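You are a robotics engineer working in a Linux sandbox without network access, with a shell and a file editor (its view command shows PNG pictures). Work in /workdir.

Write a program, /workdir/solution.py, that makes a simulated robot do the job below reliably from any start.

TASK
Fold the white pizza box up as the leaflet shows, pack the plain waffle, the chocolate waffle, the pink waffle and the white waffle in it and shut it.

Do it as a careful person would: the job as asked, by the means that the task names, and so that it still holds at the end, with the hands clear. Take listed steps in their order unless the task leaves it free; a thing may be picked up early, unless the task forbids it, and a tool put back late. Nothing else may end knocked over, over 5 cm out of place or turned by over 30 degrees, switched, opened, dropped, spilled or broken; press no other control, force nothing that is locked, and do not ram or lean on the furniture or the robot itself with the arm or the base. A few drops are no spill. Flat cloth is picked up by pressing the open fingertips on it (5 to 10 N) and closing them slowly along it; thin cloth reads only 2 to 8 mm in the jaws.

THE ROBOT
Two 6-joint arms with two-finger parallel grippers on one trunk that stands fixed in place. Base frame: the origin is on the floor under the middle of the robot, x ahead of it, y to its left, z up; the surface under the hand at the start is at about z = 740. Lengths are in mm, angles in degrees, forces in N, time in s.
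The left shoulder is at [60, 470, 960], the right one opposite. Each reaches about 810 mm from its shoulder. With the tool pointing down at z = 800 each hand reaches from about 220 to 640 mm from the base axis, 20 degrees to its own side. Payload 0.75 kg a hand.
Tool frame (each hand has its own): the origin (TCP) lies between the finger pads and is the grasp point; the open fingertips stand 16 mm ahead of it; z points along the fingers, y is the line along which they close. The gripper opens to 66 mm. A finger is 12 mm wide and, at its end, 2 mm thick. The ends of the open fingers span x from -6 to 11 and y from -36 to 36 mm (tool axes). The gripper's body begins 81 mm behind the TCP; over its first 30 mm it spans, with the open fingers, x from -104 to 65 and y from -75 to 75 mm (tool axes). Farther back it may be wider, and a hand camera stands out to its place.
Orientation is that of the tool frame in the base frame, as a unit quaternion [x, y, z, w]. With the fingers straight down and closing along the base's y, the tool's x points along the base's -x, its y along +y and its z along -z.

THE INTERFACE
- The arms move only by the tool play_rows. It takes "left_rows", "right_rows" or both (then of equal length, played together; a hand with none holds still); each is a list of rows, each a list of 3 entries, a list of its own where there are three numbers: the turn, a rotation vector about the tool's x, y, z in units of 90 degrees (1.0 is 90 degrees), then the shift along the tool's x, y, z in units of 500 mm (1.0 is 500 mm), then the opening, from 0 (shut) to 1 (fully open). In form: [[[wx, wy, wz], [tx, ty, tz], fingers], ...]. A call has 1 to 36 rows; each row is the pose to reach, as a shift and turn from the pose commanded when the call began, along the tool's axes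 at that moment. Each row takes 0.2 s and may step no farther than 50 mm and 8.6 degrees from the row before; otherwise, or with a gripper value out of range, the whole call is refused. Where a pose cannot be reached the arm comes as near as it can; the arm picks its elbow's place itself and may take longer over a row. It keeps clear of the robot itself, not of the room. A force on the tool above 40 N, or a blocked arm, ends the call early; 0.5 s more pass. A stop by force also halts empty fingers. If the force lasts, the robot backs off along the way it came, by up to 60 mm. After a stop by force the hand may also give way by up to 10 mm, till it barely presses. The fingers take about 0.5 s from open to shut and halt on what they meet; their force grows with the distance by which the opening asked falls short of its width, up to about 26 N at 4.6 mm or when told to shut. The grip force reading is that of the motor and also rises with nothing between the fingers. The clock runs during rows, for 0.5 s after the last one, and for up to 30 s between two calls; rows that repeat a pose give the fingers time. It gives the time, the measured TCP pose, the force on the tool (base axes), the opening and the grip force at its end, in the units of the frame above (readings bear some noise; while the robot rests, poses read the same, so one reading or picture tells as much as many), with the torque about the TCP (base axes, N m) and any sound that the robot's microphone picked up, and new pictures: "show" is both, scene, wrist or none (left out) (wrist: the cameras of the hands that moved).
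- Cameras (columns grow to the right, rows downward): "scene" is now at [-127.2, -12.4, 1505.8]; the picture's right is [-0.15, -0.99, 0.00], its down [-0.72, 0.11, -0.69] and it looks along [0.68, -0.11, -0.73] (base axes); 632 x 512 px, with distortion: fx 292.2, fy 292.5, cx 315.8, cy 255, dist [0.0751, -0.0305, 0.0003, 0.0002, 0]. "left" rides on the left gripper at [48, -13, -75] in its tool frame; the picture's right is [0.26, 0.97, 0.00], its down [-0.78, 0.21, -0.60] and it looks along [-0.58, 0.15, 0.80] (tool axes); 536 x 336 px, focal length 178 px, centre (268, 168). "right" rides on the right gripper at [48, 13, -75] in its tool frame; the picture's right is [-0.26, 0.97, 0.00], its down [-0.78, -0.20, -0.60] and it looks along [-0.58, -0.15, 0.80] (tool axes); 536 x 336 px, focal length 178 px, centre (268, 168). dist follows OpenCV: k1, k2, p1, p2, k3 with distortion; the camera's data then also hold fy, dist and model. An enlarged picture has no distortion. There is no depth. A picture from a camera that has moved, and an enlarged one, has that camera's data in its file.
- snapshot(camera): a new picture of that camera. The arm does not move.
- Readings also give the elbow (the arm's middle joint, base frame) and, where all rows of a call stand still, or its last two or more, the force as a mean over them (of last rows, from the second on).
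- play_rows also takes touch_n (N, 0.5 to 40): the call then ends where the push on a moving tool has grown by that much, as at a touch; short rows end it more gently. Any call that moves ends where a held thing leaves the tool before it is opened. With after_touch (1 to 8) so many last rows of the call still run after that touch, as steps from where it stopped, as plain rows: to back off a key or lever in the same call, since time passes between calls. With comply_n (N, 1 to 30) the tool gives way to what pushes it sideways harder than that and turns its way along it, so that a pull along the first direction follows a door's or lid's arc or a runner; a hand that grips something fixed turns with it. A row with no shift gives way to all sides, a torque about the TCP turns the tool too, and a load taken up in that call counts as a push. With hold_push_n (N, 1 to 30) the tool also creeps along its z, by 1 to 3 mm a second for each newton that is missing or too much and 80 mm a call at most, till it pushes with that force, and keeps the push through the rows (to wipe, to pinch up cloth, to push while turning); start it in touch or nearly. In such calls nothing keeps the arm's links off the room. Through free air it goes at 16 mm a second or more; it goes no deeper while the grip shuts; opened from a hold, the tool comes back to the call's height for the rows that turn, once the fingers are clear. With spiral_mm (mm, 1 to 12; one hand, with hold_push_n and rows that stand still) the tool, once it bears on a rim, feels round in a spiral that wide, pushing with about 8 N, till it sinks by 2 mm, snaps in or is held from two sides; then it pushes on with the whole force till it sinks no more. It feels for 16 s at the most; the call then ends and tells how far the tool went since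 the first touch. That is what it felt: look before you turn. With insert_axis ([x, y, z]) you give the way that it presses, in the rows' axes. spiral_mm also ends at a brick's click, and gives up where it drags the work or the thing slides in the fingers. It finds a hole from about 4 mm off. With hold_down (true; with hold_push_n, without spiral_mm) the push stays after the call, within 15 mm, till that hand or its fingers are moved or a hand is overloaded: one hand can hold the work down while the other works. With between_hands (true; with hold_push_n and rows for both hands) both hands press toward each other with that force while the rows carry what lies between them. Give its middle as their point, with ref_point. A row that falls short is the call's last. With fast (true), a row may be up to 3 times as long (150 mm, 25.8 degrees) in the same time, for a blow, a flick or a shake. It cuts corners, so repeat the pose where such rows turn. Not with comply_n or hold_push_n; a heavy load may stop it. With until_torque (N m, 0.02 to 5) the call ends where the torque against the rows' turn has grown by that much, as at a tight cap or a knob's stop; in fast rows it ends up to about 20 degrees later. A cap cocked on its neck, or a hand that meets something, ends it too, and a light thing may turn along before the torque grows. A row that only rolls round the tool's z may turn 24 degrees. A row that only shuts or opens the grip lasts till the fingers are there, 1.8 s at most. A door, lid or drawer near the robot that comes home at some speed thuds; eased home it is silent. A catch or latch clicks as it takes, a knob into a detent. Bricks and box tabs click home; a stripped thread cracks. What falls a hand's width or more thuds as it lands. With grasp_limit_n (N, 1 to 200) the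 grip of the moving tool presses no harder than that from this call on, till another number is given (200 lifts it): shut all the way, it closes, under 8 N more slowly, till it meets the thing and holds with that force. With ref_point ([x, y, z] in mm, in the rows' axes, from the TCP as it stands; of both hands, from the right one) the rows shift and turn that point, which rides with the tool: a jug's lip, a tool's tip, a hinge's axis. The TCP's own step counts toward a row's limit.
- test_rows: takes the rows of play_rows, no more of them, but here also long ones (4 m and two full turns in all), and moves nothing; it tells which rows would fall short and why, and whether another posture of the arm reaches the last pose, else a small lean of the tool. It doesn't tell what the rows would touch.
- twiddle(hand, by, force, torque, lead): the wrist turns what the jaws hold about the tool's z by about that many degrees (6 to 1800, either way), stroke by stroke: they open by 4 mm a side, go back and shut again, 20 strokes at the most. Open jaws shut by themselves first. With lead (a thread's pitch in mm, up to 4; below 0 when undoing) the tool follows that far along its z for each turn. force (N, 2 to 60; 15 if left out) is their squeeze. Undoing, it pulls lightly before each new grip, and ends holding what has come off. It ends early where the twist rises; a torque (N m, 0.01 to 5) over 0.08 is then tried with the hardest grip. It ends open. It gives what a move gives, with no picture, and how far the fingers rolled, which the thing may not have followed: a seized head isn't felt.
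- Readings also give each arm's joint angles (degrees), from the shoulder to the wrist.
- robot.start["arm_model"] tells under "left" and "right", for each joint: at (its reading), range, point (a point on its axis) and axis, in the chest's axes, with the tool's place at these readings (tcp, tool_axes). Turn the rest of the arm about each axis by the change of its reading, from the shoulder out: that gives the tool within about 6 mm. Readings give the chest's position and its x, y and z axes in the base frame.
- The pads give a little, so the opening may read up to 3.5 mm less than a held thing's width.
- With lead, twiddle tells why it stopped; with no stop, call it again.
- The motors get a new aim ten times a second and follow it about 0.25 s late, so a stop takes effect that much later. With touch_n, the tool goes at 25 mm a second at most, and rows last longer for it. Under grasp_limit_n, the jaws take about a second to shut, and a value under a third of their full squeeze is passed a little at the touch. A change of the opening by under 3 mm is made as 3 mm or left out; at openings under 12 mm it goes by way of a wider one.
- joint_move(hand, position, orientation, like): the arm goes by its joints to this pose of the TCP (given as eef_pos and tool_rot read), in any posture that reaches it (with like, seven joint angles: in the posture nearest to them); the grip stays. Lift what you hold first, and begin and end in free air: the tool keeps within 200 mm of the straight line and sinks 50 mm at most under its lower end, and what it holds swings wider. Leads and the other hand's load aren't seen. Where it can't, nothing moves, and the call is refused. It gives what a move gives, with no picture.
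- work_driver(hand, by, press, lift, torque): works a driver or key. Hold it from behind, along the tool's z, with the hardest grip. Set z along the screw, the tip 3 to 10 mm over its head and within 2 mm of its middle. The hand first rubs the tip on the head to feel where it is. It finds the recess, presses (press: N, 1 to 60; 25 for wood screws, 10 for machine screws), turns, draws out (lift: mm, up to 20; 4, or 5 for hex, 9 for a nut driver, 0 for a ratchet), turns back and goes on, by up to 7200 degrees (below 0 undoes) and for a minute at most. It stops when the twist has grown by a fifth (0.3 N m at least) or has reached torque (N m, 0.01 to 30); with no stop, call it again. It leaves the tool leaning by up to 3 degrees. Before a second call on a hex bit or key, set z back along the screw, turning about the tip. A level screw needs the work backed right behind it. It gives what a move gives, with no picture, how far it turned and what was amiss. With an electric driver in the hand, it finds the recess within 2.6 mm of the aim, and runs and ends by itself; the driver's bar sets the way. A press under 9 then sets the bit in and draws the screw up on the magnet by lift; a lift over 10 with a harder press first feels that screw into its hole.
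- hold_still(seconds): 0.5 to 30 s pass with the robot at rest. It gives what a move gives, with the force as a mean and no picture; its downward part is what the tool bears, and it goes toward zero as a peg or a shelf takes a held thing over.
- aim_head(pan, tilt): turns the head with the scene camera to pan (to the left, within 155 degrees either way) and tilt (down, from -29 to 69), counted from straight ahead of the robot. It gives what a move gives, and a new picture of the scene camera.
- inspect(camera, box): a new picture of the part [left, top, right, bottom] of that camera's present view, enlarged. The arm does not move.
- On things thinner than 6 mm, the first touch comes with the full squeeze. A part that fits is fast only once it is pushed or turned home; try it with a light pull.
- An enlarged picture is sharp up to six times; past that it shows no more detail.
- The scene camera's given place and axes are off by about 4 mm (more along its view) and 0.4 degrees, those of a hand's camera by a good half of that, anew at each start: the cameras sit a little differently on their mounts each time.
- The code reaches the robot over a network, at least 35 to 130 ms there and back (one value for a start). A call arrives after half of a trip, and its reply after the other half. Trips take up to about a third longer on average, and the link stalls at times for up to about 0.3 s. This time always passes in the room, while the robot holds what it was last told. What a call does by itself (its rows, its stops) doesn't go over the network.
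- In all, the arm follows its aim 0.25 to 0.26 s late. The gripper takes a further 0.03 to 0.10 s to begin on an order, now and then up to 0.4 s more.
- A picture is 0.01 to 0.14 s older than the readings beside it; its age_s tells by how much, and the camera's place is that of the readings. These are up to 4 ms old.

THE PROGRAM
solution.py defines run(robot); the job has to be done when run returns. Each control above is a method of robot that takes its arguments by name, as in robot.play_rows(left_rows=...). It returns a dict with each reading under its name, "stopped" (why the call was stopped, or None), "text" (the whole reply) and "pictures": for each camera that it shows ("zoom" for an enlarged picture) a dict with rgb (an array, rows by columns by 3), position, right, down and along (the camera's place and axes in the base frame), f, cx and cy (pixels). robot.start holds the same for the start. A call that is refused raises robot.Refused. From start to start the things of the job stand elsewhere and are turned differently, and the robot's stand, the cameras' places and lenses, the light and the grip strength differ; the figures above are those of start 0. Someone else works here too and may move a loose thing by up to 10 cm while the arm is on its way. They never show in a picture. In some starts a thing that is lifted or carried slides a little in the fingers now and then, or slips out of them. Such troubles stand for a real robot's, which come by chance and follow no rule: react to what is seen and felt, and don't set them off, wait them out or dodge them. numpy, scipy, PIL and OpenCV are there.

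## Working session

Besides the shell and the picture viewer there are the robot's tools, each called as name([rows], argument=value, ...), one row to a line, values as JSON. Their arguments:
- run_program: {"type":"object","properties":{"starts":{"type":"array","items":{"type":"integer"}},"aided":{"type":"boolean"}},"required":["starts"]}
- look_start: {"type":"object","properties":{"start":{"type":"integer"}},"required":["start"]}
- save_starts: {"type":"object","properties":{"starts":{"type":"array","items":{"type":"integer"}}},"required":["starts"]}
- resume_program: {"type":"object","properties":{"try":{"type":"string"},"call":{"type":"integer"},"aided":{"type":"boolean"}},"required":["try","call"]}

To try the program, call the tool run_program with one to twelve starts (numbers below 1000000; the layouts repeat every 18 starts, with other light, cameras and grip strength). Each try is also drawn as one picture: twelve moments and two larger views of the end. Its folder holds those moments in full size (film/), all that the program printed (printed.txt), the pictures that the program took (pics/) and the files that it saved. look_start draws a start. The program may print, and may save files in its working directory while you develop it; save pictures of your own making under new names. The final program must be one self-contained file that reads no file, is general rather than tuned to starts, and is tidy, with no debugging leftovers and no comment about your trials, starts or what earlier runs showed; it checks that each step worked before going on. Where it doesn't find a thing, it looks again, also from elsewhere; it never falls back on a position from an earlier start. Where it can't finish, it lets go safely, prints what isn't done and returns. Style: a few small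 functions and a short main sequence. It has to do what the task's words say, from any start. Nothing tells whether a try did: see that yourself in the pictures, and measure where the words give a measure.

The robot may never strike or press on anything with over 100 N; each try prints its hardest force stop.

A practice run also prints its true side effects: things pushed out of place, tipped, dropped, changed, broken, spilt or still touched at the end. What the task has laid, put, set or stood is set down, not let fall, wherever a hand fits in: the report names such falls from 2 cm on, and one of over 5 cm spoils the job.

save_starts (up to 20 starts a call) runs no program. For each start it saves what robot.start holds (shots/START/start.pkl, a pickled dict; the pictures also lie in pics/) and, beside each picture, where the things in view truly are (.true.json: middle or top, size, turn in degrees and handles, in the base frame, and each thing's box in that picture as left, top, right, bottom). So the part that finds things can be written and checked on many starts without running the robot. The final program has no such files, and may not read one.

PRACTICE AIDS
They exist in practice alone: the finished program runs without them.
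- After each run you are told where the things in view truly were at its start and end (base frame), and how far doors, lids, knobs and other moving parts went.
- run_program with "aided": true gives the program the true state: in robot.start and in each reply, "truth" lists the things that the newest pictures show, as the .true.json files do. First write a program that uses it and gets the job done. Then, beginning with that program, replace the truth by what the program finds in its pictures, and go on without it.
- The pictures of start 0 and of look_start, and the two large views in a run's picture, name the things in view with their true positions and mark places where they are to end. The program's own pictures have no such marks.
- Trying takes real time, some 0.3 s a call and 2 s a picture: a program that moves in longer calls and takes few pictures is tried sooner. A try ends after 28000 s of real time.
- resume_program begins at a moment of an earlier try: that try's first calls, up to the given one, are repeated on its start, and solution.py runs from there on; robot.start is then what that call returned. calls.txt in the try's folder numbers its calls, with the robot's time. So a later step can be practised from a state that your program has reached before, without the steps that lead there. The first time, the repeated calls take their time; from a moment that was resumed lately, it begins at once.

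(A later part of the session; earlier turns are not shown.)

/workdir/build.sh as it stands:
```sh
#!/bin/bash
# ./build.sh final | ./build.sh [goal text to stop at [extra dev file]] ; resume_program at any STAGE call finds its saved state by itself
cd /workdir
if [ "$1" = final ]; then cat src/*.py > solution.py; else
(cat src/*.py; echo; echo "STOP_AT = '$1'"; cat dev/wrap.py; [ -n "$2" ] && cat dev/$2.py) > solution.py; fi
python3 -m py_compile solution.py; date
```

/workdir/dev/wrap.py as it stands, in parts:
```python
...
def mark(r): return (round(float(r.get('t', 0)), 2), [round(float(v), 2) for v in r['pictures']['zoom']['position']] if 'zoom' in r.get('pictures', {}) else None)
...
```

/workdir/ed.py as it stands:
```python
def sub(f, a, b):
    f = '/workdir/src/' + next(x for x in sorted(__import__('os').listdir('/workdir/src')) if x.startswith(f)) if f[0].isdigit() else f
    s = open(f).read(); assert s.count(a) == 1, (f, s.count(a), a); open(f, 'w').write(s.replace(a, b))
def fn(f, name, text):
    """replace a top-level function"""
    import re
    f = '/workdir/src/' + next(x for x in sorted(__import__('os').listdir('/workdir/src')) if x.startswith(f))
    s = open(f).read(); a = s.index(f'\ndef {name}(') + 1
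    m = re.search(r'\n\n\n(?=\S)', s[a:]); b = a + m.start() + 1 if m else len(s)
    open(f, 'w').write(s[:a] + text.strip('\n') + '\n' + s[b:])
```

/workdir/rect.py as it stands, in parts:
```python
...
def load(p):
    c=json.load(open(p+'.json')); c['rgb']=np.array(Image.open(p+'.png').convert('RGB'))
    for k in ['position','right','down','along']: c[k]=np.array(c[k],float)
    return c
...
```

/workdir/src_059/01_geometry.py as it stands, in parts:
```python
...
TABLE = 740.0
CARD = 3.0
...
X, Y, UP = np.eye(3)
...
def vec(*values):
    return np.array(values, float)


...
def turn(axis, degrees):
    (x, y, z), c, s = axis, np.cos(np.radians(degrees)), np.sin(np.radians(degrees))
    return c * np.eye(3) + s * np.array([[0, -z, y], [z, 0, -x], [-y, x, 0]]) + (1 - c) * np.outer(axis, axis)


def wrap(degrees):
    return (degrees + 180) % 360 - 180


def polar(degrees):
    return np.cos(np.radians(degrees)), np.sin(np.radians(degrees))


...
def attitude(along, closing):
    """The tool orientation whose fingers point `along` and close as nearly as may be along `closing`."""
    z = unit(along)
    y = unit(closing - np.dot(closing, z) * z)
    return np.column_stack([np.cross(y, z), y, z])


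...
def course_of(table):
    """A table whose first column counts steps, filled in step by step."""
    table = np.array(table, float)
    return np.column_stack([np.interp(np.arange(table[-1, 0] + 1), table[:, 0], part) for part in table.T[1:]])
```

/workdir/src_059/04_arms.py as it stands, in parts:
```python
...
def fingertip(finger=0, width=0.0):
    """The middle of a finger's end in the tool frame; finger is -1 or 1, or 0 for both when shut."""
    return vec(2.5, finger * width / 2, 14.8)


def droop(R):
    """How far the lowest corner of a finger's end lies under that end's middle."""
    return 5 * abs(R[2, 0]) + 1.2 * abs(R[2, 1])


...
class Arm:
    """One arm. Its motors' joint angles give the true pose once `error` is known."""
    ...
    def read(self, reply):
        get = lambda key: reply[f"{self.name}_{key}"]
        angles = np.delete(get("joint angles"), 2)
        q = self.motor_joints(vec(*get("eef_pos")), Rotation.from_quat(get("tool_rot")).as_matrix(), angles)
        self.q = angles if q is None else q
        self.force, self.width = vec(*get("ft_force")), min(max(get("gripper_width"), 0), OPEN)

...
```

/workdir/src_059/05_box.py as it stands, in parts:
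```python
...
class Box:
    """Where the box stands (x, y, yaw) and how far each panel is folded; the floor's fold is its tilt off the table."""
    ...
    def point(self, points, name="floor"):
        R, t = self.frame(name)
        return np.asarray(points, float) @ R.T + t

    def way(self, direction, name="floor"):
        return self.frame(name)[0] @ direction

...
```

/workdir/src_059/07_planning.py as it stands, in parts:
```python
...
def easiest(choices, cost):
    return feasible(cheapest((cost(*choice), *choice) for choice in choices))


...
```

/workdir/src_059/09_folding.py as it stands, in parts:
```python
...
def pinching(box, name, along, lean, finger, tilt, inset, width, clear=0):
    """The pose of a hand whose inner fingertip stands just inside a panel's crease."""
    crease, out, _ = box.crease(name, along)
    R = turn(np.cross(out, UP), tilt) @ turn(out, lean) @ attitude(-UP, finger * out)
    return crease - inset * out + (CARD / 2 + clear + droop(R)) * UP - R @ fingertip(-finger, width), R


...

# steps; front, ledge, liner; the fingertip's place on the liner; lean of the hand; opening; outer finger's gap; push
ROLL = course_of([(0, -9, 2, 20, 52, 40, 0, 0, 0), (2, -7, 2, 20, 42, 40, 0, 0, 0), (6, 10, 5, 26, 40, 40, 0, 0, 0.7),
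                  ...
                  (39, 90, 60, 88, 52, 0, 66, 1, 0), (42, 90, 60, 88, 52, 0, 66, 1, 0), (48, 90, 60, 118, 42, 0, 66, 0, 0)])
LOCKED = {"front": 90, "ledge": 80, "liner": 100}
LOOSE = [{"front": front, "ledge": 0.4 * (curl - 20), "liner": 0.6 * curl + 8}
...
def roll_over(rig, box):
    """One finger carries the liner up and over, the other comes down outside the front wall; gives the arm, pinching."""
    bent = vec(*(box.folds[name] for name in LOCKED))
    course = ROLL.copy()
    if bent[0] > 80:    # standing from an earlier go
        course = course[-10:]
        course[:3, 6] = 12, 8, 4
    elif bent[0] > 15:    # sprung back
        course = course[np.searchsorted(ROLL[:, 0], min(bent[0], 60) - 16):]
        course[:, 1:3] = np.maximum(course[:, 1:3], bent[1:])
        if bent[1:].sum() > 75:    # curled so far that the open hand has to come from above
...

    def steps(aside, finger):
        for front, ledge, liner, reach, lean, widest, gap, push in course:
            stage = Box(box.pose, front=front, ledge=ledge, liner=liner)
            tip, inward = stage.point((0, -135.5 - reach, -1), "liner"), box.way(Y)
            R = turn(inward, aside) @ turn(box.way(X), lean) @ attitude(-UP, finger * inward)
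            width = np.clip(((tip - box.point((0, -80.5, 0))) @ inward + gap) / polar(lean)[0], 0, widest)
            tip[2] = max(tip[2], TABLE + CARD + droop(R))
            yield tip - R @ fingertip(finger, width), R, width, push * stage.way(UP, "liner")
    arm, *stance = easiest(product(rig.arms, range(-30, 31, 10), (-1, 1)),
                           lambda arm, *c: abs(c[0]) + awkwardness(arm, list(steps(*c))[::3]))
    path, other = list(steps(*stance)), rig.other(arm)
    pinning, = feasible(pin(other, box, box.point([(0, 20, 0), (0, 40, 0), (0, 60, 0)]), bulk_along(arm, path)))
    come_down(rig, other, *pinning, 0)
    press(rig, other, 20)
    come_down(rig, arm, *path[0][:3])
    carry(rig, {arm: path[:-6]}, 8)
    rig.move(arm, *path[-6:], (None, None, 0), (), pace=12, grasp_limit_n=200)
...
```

resume_program(try="059_start27", call=357, aided=true)

```text
start 27: the program crashed; ended at 689 s after 0 calls; force stops 1, the hardest at 40 N; side effects: none; picture: runs/060_start27/film.png
truly, at the start (base frame, mm): white pizza box middle [465.0, 90.0, 741.0], turned -179.0 degrees; plain waffle middle [400.0, -301.0, 760.0], turned -83.0 degrees; white pizza box inside top [465.0, 88.0, 743.0], turned -179.0 degrees; chocolate waffle middle [484.0, -296.0, 760.0], turned -90.0 degrees; pink waffle middle [568.0, -290.0, 760.0], turned -84.0 degrees; white waffle middle [651.0, -284.0, 760.0], turned -88.0 degrees; white pizza box right side middle [333.0, 88.0, 741.0], turned to 0.0 degrees (shut 90.0, open 0.0); white pizza box right back ear middle [334.0, -15.0, 741.0], turned to 0.0 degrees (shut 90.0, open 0.0); power valve middle [400.0, -403.0, 792.0], turned -90.0 degrees; power valve middle [465.0, -403.0, 792.0],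 turned -90.0 degrees; white pizza box right front ear middle [332.0, 193.0, 741.0], turned to -0.0 degrees (shut 90.0, open 0.0); white pizza box back wall middle [466.0, -14.0, 741.0], turned to -0.0 degrees (shut 90.0, open 0.0); rectifier valve middle [465.0, -468.0, 792.0], turned -90.0 degrees; small valve middle [310.0, -395.0, 778.0], turned -90.0 degrees; white pizza box right lid wing middle [346.0, -118.0, 741.0], turned to 0.0 degrees (shut 90.0, open 0.0); power valve middle [530.0, -403.0, 792.0], turned -90.0 degrees
truly, at the end (base frame, mm): white pizza box middle [407.0, 101.0, 743.0], turned 180.0 degrees; plain waffle middle [400.0, -301.0, 760.0], turned -83.0 degrees; white pizza box inside top [407.0, 99.0, 745.0], turned 180.0 degrees; chocolate waffle middle [484.0, -296.0, 760.0], turned -90.0 degrees; pink waffle middle [568.0, -290.0, 760.0], turned -84.0 degrees; white waffle middle [651.0, -284.0, 760.0], turned -88.0 degrees; small valve middle [310.0, -395.0, 778.0], turned -90.0 degrees; small valve middle [310.0, -445.0, 778.0], turned -90.0 degrees; power valve middle [400.0, -403.0, 792.0], turned -90.0 degrees; small valve middle [310.0, -495.0, 778.0], turned -90.0 degrees; small valve block middle [310.0, -445.0, 748.0], turned -90.0 degrees; ball castor middle [332.0, 418.0, 753.0], turned -90.0 degrees; small valve middle [400.0, -468.0, 778.0], turned -90.0 degrees; wheel unit middle [332.0, 486.0, 769.0], turned -90.0 degrees; power valve middle [465.0, -403.0, 792.0], turned -90.0 degrees; rectifier valve middle [465.0, -468.0, 792.0], turned -90.0 degrees
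truly, parts that move: white pizza box right side turns from 90 (shut) to 0 (open) degrees: 0 at the start, 0 to 150.4 on the way, 89.9 at the end; white pizza box right back ear turns from 90 (shut) to 0 (open) degrees: 0 at the start, -43.5 to 161.1 on the way, 88.6 at the end; white pizza box right front ear turns from 90 (shut) to 0 (open) degrees: -0 at the start, -43.6 to 158.9 on the way, 86.8 at the end; white pizza box back wall turns from 90 (shut) to 0 (open) degrees: -0 at the start, -0.5 to 4.8 on the way, 0.2 at the end; white pizza box right lid wing turns from 90 (shut) to 0 (open) degrees: 0 at the start, 0 to 0 on the way, 0 at the end; white pizza box lid turns from 90 (shut) to 0 (open) degrees: 0 at the start, -0.1 to 0.2 on the way, 0.1 at the end; white pizza box lid flap turns from 90 (shut) to 0 (open) degrees: 0 at the start, 0 to 0 on the way, 0 at the end; white pizza box left back ear turns from 90 (shut) to 0 (open) degrees: 0 at the start, -39.5 to 157.6 on the way, 87.3 at the end
Traceback (most recent call last):
  File "solution.py", line 1633, in run
    D['skip'] = next(S for S in (pickle.load(open(f, 'rb')) for f in sorted(glob.glob('/workdir/runs/*/st[0-9]*.pkl'))[::-1] if '_' not in f.split('/')[-1]) if S.get('mark') == mark(robot.start))
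                ~~~~^^^^^^^^^^^^^^^^^^^^^^^^^^^^^^^^^^^^^^^^^^^^^^^^^^^^^^^^^^^^^^^^^^^^^^^^^^^^^^^^^^^^^^^^^^^^^^^^^^^^^^^^^^^^^^^^^^^^^^^^^^^^^^^^^^^^^^^^^^^^^^^^^^^^^^^^^^^^^^^^^^^^^^^^^^^^^^^
StopIteration
```

```bash
cd /workdir && python3 - <<'E'
import pickle
print(pickle.load(open('runs/059_start27/st357.pkl','rb'))['mark'])
from ed import *
sub('dev/wrap.py',"""D['skip'] = next(S for S in (pickle.load(open(f, 'rb')) for f in sorted(glob.glob('/workdir/runs/*/st[0-9]*.pkl'))[::-1] if '_' not in f.split('/')[-1]) if S.get('mark') == mark(robot.start))""",
"""m = mark(robot.start); q0 = Arm.__new__(Arm); J = np.r_[robot.start['left_joint angles'], robot.start['right_joint angles']][[0, 1, 3, 4, 5, 6, 7, 8, 10, 11, 12, 13]]
        far = lambda S: abs(S['mark'][0] - m[0]) + (10 * np.abs(np.subtract(S['mark'][1], m[1])).max() if m[1] and S['mark'][1] else 0) + np.abs(np.r_[S['arms'][0][4], S['arms'][1][4]] - J).max()
        D['skip'] = min((S for S in (pickle.load(open(f, 'rb')) for f in sorted(glob.glob('/workdir/runs/*/st[0-9]*.pkl'))[::-1] if '_' not in f.split('/')[-1]) if 'mark' in S), key=far)
        print('resumed', m, D['skip']['mark'], D['skip']['calls'], round(far(D['skip']), 1))""")
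E
./build.sh "" x4; ls runs/060_start27/pics | head
```

```text
(0.0, [-134.2, 0.0, 1494.6])
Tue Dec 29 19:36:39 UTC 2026
405_zoom.json
405_zoom.png
```

resume_program(try="059_start27", call=357, aided=true)

```text
start 27: the program ran to its end; ended at 758 s after 52 calls; force stops 0; side effects: waffle box is still touched; picture: runs/061_start27/film.png
truly, at the start (base frame, mm): white pizza box middle [465.0, 90.0, 741.0], turned -179.0 degrees; plain waffle middle [400.0, -301.0, 760.0], turned -83.0 degrees; white pizza box inside top [465.0, 88.0, 743.0], turned -179.0 degrees; chocolate waffle middle [484.0, -296.0, 760.0], turned -90.0 degrees; pink waffle middle [568.0, -290.0, 760.0], turned -84.0 degrees; white waffle middle [651.0, -284.0, 760.0], turned -88.0 degrees; white pizza box right side middle [333.0, 88.0, 741.0], turned to 0.0 degrees (shut 90.0, open 0.0); white pizza box right back ear middle [334.0, -15.0, 741.0], turned to 0.0 degrees (shut 90.0, open 0.0); power valve middle [400.0, -403.0, 792.0], turned -90.0 degrees; power valve middle [465.0, -403.0, 792.0], turned -90.0 degrees; white pizza box right front ear middle [332.0, 193.0, 741.0], turned to -0.0 degrees (shut 90.0, open 0.0); white pizza box back wall middle [466.0, -14.0, 741.0], turned to -0.0 degrees (shut 90.0, open 0.0); rectifier valve middle [465.0, -468.0, 792.0], turned -90.0 degrees; small valve middle [310.0, -395.0, 778.0], turned -90.0 degrees; white pizza box right lid wing middle [346.0, -118.0, 741.0], turned to 0.0 degrees (shut 90.0, open 0.0); power valve middle [530.0, -403.0, 792.0], turned -90.0 degrees
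truly, at the end (base frame, mm): white pizza box middle [408.0, 117.0, 741.0], turned 179.0 degrees; plain waffle middle [400.0, -301.0, 760.0], turned -83.0 degrees; white pizza box inside top [408.0, 115.0, 743.0], turned 179.0 degrees; chocolate waffle middle [484.0, -296.0, 760.0], turned -90.0 degrees; pink waffle middle [568.0, -290.0, 760.0], turned -84.0 degrees; white waffle middle [651.0, -284.0, 760.0], turned -88.0 degrees; white pizza box front wall middle [409.0, 221.0, 742.0], turned to 0.2 degrees (shut 90.0, open 0.0); white pizza box back wall middle [406.0, 13.0, 742.0], turned to 0.0 degrees (shut 90.0, open 0.0); white pizza box wall top middle [410.0, 250.0, 742.0], turned to 3.9 degrees (shut 90.0, open 0.0); white pizza box left front ear middle [487.0, 193.0, 767.0], turned to 86.3 degrees (shut 90.0, open 0.0); white pizza box left back ear middle [485.0, 38.0, 767.0], turned to 87.1 degrees (shut 90.0, open 0.0); white pizza box right front ear middle [332.0, 195.0, 767.0], turned to 86.8 degrees (shut 90.0, open 0.0); white pizza box inner wall middle [410.0, 274.0, 754.0], turned to 25.9 degrees (shut 90.0, open 0.0); white pizza box right back ear middle [328.0, 42.0, 767.0], turned to 88.6 degrees (shut 90.0, open 0.0); white pizza box left side middle [514.0, 115.0, 767.0], turned to 89.0 degrees (shut 90.0, open 0.0); white pizza box right side middle [301.0, 119.0, 767.0], turned to 89.9 degrees (shut 90.0, open 0.0)
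truly, parts that move: white pizza box right side turns from 90 (shut) to 0 (open) degrees: 0 at the start, 0 to 90.1 on the way, 89.9 at the end; white pizza box right back ear turns from 90 (shut) to 0 (open) degrees: 0 at the start, 0 to 88.6 on the way, 88.6 at the end; white pizza box right front ear turns from 90 (shut) to 0 (open) degrees: -0 at the start, -0 to 86.8 on the way, 86.8 at the end; white pizza box back wall turns from 90 (shut) to 0 (open) degrees: -0 at the start, -0 to 1.1 on the way, 0 at the end; white pizza box right lid wing turns from 90 (shut) to 0 (open) degrees: 0 at the start, 0 to 0.5 on the way, 0.5 at the end; white pizza box front wall turns from 90 (shut) to 0 (open) degrees: -5.1 at the start, -5.1 to 14.8 on the way, 0.2 at the end; white pizza box wall top turns from 90 (shut) to 0 (open) degrees: 3 at the start, 3 to 12.2 on the way, 3.9 at the end; white pizza box inner wall turns from 90 (shut) to 0 (open) degrees: 25.7 at the start, 25.7 to 43.3 on the way, 25.9 at the end
resumed (688.5, [-134.2, 0.0, 1494.6]) (0.0, [-134.2, 0.0, 1494.6]) 357 688.7
PEEK #379 w0 in(-176,10) out(-176,10) F(1,-5) -0 3 26 ls=89 rs=90 lfe=86 rfe=87 [408.0, 118.0]
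PEEK #381 w0 in(-167,36) out(-167,36) F(1,-6) 5 8 34 ls=89 rs=90 lfe=86 rfe=87 [408.0, 118.0]
PEEK #383 w0 in(-150,59) out(-150,59) F(-1,-5) 15 12 43 ls=89 lfe=86 rs=90 rfe=87 [408.0, 118.0]
PEEK #385 w0 in(-121,77) out(-121,77) F(0,-3) 0 4 26 lfe=86 ls=89 rfe=87 rs=90 [408.0, 117.0]
PEEK #387 w0 in(-99,83) out(-99,83) F(-1,-1) 0 4 26 lfe=86 rfe=87 ls=89 rs=90 [408.0, 117.0]
PEEK #389 w13 in(-80,80) out(-91,74) F(-2,2) 0 4 26 lfe=86 rfe=87 ls=89 rs=90 [408.0, 117.0]
PEEK #391 w40 in(-64,74) out(-100,57) F(-2,2) 0 4 26 lfe=86 rfe=87 ls=89 rs=90 [408.0, 117.0]
PEEK #393 w40 in(-57,65) out(-94,50) F(-3,1) 0 4 26 lfe=86 rfe=87 ls=89 rs=90 [408.0, 117.0]
PEEK #395 w37 in(-53,56) out(-88,45) F(-3,1) 0 4 26 lfe=86 rfe=87 ls=89 rs=90 [408.0, 117.0]
PEEK #397 w34 in(-55,47) out(-88,40) F(-4,0) 0 4 26 lfe=86 rfe=87 ls=89 rs=90 [408.0, 117.0]
PEEK #399 w31 in(-56,38) out(-87,35) F(-3,1) 0 4 26 lfe=86 rfe=87 ls=89 rs=90 [408.0, 117.0]
PEEK #401 w37 in(-42,29) out(-80,26) F(-4,1) 0 4 26 lfe=86 rfe=87 ls=89 rs=90 [408.0, 117.0]
PEEK #403 w37 in(-39,17) out(-76,16) F(-5,2) 0 4 26 lfe=86 rfe=87 ls=89 rs=90 [408.0, 117.0]
PEEK #405 w37 in(-40,14) out(-77,14) F(-3,1) 0 4 26 lfe=86 rfe=87 ls=89 rs=90 [408.0, 117.0]
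PEEK #407 w37 in(-43,12) out(-80,12) F(2,0) 0 4 26 lfe=86 rfe=87 ls=89 rs=90 [408.0, 117.0]
PEEK #409 w0 in(-73,12) out(-73,12) F(4,-4) 0 4 26 lfe=86 rfe=87 ls=89 rs=90 [408.0, 117.0]
ROLL FAILED the front wall has not rolled over
END t=758 calls=409 retries=None
```

```bash
cd /workdir && cat > p5.py <<'E'
from ed import *
import re
s=open('src/09_folding.py').read()
a=s.index('# steps; front, ledge, liner; the fingertip'); b=s.index('LOCKED = ')
s=s[:a]+'''# steps; y and z of the inner fingertip; the hand's lean and opening; its push, and the slope of the liner that takes it
ROLL = course_of([(0, -189, 5, 40, 0, 0, 20), (2, -177, 7, 40, 0, 0, 20), (5, -165, 26, 40, 0, 0.7, 40),
                  (8, -148, 45, 38, 0, 1.2, 65), (11, -127, 61, 36, 0, 1.7, 90), (14, -105, 70, 35, 0, 2.2, 115),
                  (17, -84, 73, 34, 0, 2.7, 135), (21, -80, 73, 36, 66, 3, 135), (24, -78, 73, 50, 60, 3, 135),
                  (27, -70, 72, 48, 42, 3.5, 140), (30, -59, 68, 42, 35, 4, 155), (33, -52, 58, 24, 35, 4.5, 180),
                  (36, -50, 48, 14, 33, 5, 200), (39, -51, 39, 6, 31, 6, 218), (45, -44, 12, 0, 37, 0, 238),
                  (48, -44, 12, 0, 37, 0, 238), (54, -72, 12, 0, 8.5, 0, 268)])
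'''+s[b:]
open('src/09_folding.py','w').write(s)
a=s.index('    bent = vec(*(box.folds[name] for name in LOCKED))'); b=s.index('    arm, *stance = easiest(product(rig.arms, range(-30, 31, 10), (-1, 1)),')
s=s[:a]+'''    def steps(aside, finger):
        for y, z, lean, width, push, slope in ROLL:
            R = turn(box.way(Y), aside) @ turn(box.way(X), lean) @ attitude(-UP, finger * box.way(Y))
            tip = box.point((0, y, max(z, CARD + droop(R))))
            yield tip - R @ fingertip(finger, width), R, width, push * box.way(vec(0, *polar(slope)[::-1]))
'''+s[b:]
s=s.replace('"""One finger carries the liner up and over, the other comes down outside the front wall; gives the arm, pinching."""','"""One finger carries the liner up and over, the other stands the front wall up from outside; gives the arm, pinching."""')
open('src/09_folding.py','w').write(s)
E
python3 - <<'E'
from q import *
b=Box((0,0,0))
for k in (0,2,33,36,39,42,45,48):
    front, ledge, liner, reach, lean, widest, gap, push=ROLL[k]; tip=Box(b.pose,front=front,ledge=ledge,liner=liner).point((0,-135.5-reach,-1),'liner')-TABLE*UP
    print(k,tip,lean,np.clip((tip[1]+80.5+gap)/polar(lean)[0],0,widest).round(1))
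E
python3 p5.py; ./build.sh "" x4
```

```text
0 [   0.  -186.1    2.1] 40.0 0.0
2 [   0.  -176.3    3.3] 40.0 0.0
33 [  0.  -50.8  39.5] 6.0 30.9
36 [  0.  -45.3  26.6] 3.0 36.2
39 [  0.  -43.7  12. ] 0.0 37.8
42 [  0.  -43.7  12. ] 0.0 37.8
45 [  0.  -57.2  10.5] 0.0 23.8
48 [  0.  -69.4  12.9] 0.0 11.1
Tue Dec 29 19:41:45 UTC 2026
```

resume_program(try="059_start27", call=357, aided=true)

```text
start 27: the program ran to its end; ended at 765 s after 60 calls; force stops 0; side effects: waffle box is still touched; waffle box front is still touched; waffle box inner is still touched; picture: runs/062_start27/film.png
truly, at the start (base frame, mm): white pizza box middle [465.0, 90.0, 741.0], turned -179.0 degrees; plain waffle middle [400.0, -301.0, 760.0], turned -83.0 degrees; white pizza box inside top [465.0, 88.0, 743.0], turned -179.0 degrees; chocolate waffle middle [484.0, -296.0, 760.0], turned -90.0 degrees; pink waffle middle [568.0, -290.0, 760.0], turned -84.0 degrees; white waffle middle [651.0, -284.0, 760.0], turned -88.0 degrees; white pizza box right side middle [333.0, 88.0, 741.0], turned to 0.0 degrees (shut 90.0, open 0.0); white pizza box right back ear middle [334.0, -15.0, 741.0], turned to 0.0 degrees (shut 90.0, open 0.0); power valve middle [400.0, -403.0, 792.0], turned -90.0 degrees; power valve middle [465.0, -403.0, 792.0], turned -90.0 degrees; white pizza box right front ear middle [332.0, 193.0, 741.0], turned to -0.0 degrees (shut 90.0, open 0.0); white pizza box back wall middle [466.0, -14.0, 741.0], turned to -0.0 degrees (shut 90.0, open 0.0); rectifier valve middle [465.0, -468.0, 792.0], turned -90.0 degrees; small valve middle [310.0, -395.0, 778.0], turned -90.0 degrees; white pizza box right lid wing middle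 [346.0, -118.0, 741.0], turned to 0.0 degrees (shut 90.0, open 0.0); power valve middle [530.0, -403.0, 792.0], turned -90.0 degrees
truly, at the end (base frame, mm): white pizza box middle [403.0, 119.0, 742.0], turned 180.0 degrees; plain waffle middle [400.0, -301.0, 760.0], turned -83.0 degrees; white pizza box inside top [403.0, 117.0, 743.0], turned 180.0 degrees; chocolate waffle middle [484.0, -296.0, 760.0], turned -90.0 degrees; pink waffle middle [568.0, -290.0, 760.0], turned -84.0 degrees; white waffle middle [651.0, -284.0, 760.0], turned -88.0 degrees; white pizza box front wall middle [404.0, 200.0, 767.0], turned to 85.1 degrees (shut 90.0, open 0.0); white pizza box wall top middle [404.0, 203.0, 795.0], turned to -2.2 degrees (shut 90.0, open 0.0); white pizza box inner wall middle [404.0, 197.0, 822.0], turned to 20.5 degrees (shut 90.0, open 0.0); white pizza box back wall middle [402.0, 15.0, 742.0], turned to 0.1 degrees (shut 90.0, open 0.0); white pizza box left front ear middle [481.0, 195.0, 767.0], turned to 89.3 degrees (shut 90.0, open 0.0); white pizza box left back ear middle [481.0, 41.0, 767.0], turned to 87.1 degrees (shut 90.0, open 0.0); white pizza box right front ear middle [326.0, 196.0, 767.0], turned to 89.3 degrees (shut 90.0, open 0.0); white pizza box right back ear middle [324.0, 43.0, 767.0], turned to 88.6 degrees (shut 90.0, open 0.0); white pizza box left side middle [510.0, 118.0, 767.0], turned to 89.3 degrees (shut 90.0, open 0.0); white pizza box right side middle [296.0, 120.0, 767.0], turned to 89.4 degrees (shut 90.0, open 0.0)
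truly, parts that move: white pizza box right side turns from 90 (shut) to 0 (open) degrees: 0 at the start, 0 to 90 on the way, 89.4 at the end; white pizza box right back ear turns from 90 (shut) to 0 (open) degrees: 0 at the start, 0 to 88.6 on the way, 88.6 at the end; white pizza box right front ear turns from 90 (shut) to 0 (open) degrees: -0 at the start, -0 to 89.4 on the way, 89.3 at the end; white pizza box back wall turns from 90 (shut) to 0 (open) degrees: -0 at the start, -0 to 0.9 on the way, 0.1 at the end; white pizza box right lid wing turns from 90 (shut) to 0 (open) degrees: 0 at the start, 0 to 0.5 on the way, 0.5 at the end; white pizza box front wall turns from 90 (shut) to 0 (open) degrees: -5.1 at the start, -5.1 to 87.2 on the way, 85.1 at the end; white pizza box wall top turns from 90 (shut) to 0 (open) degrees: 3 at the start, -2.2 to 16.9 on the way, -2.2 at the end; white pizza box inner wall turns from 90 (shut) to 0 (open) degrees: 25.7 at the start, 20.5 to 127.5 on the way, 20.5 at the end
resumed (688.5, [-134.2, 0.0, 1494.6]) (688.5, [-134.2, 0.0, 1494.6]) 357 0.2
PEEK #379 w0 in(-173,13) out(-173,13) F(-1,-4) -0 4 26 ls=89 rs=90 lfe=86 rfe=87 [408.0, 118.0]
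PEEK #381 w0 in(-162,31) out(-162,31) F(-2,-4) 3 10 40 ls=89 lfe=86 rs=90 rfe=87 [408.0, 118.0]
PEEK #383 w0 in(-143,49) out(-143,49) F(-3,-4) 12 14 49 lfe=86 ls=89 rfe=87 rs=90 [408.0, 118.0]
PEEK #385 w0 in(-122,65) out(-122,65) F(-4,-3) 30 16 54 lfe=86 rfe=87 ls=89 rs=90 [408.0, 118.0]
PEEK #387 w0 in(-97,73) out(-97,73) F(-5,2) 50 16 56 lfe=86 rfe=87 ls=89 rs=90 [407.0, 117.0]
PEEK #389 w16 in(-82,75) out(-95,66) F(-1,7) 63 16 56 lfe=87 rfe=88 ls=88 rs=89 [407.0, 117.0]
PEEK #391 w66 in(-74,75) out(-128,36) F(-1,6) 63 17 64 lfe=87 rfe=88 ls=88 rs=89 [407.0, 117.0]
PEEK #393 w60 in(-78,70) out(-116,25) F(-2,6) 59 17 70 lfe=87 rfe=87 ls=88 rs=89 [407.0, 117.0]
PEEK #395 w42 in(-69,70) out(-98,39) F(-3,-1) 67 15 71 lfe=88 rfe=88 ls=88 rs=89 [407.0, 117.0]
PEEK #397 w35 in(-62,68) out(-88,44) F(-3,0) 78 14 70 lfe=88 rfe=89 ls=88 rs=89 [407.0, 117.0]
PEEK #399 w35 in(-51,60) out(-83,46) F(-2,5) 86 16 78 lfe=89 rfe=89 ls=88 rs=89 [407.0, 117.0]
PEEK #401 w32 in(-52,45) out(-83,38) F(-2,5) 87 17 106 lfe=89 rfe=89 ls=88 rs=89 [407.0, 117.0]
PEEK #403 w32 in(-53,39) out(-85,36) F(-1,6) 86 17 117 lfe=89 rfe=89 ls=88 rs=89 [407.0, 117.0]
PEEK #405 w35 in(-44,27) out(-79,25) F(-2,4) 86 15 123 lfe=89 rfe=89 ls=89 rs=89 [407.0, 117.0]
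PEEK #407 w36 in(-43,14) out(-79,14) F(-4,4) 86 12 124 lfe=89 rfe=89 ls=89 rs=89 [407.0, 117.0]
PEEK #409 w36 in(-43,13) out(-79,13) F(1,2) 86 12 124 lfe=89 rfe=89 ls=89 rs=89 [407.0, 117.0]
PEEK #411 w36 in(-43,11) out(-79,11) F(1,3) 86 12 123 lfe=89 rfe=89 ls=89 rs=89 [407.0, 117.0]
PEEK #413 w34 in(-46,11) out(-80,10) F(16,-9) 86 7 128 lfe=89 rfe=89 ls=90 rs=90 [403.0, 119.0]
PEEK #415 w39 in(-57,10) out(-96,10) F(8,-5) 68 8 99 lfe=88 rfe=88 ls=89 rs=90 [403.0, 119.0]
PEEK #417 w2 in(-79,20) out(-81,20) F(-1,-6) 85 -2 20 lfe=89 rfe=89 ls=89 rs=89 [403.0, 119.0]
ROLL FAILED the front wall has not rolled over
END t=765 calls=417 retries=None
```

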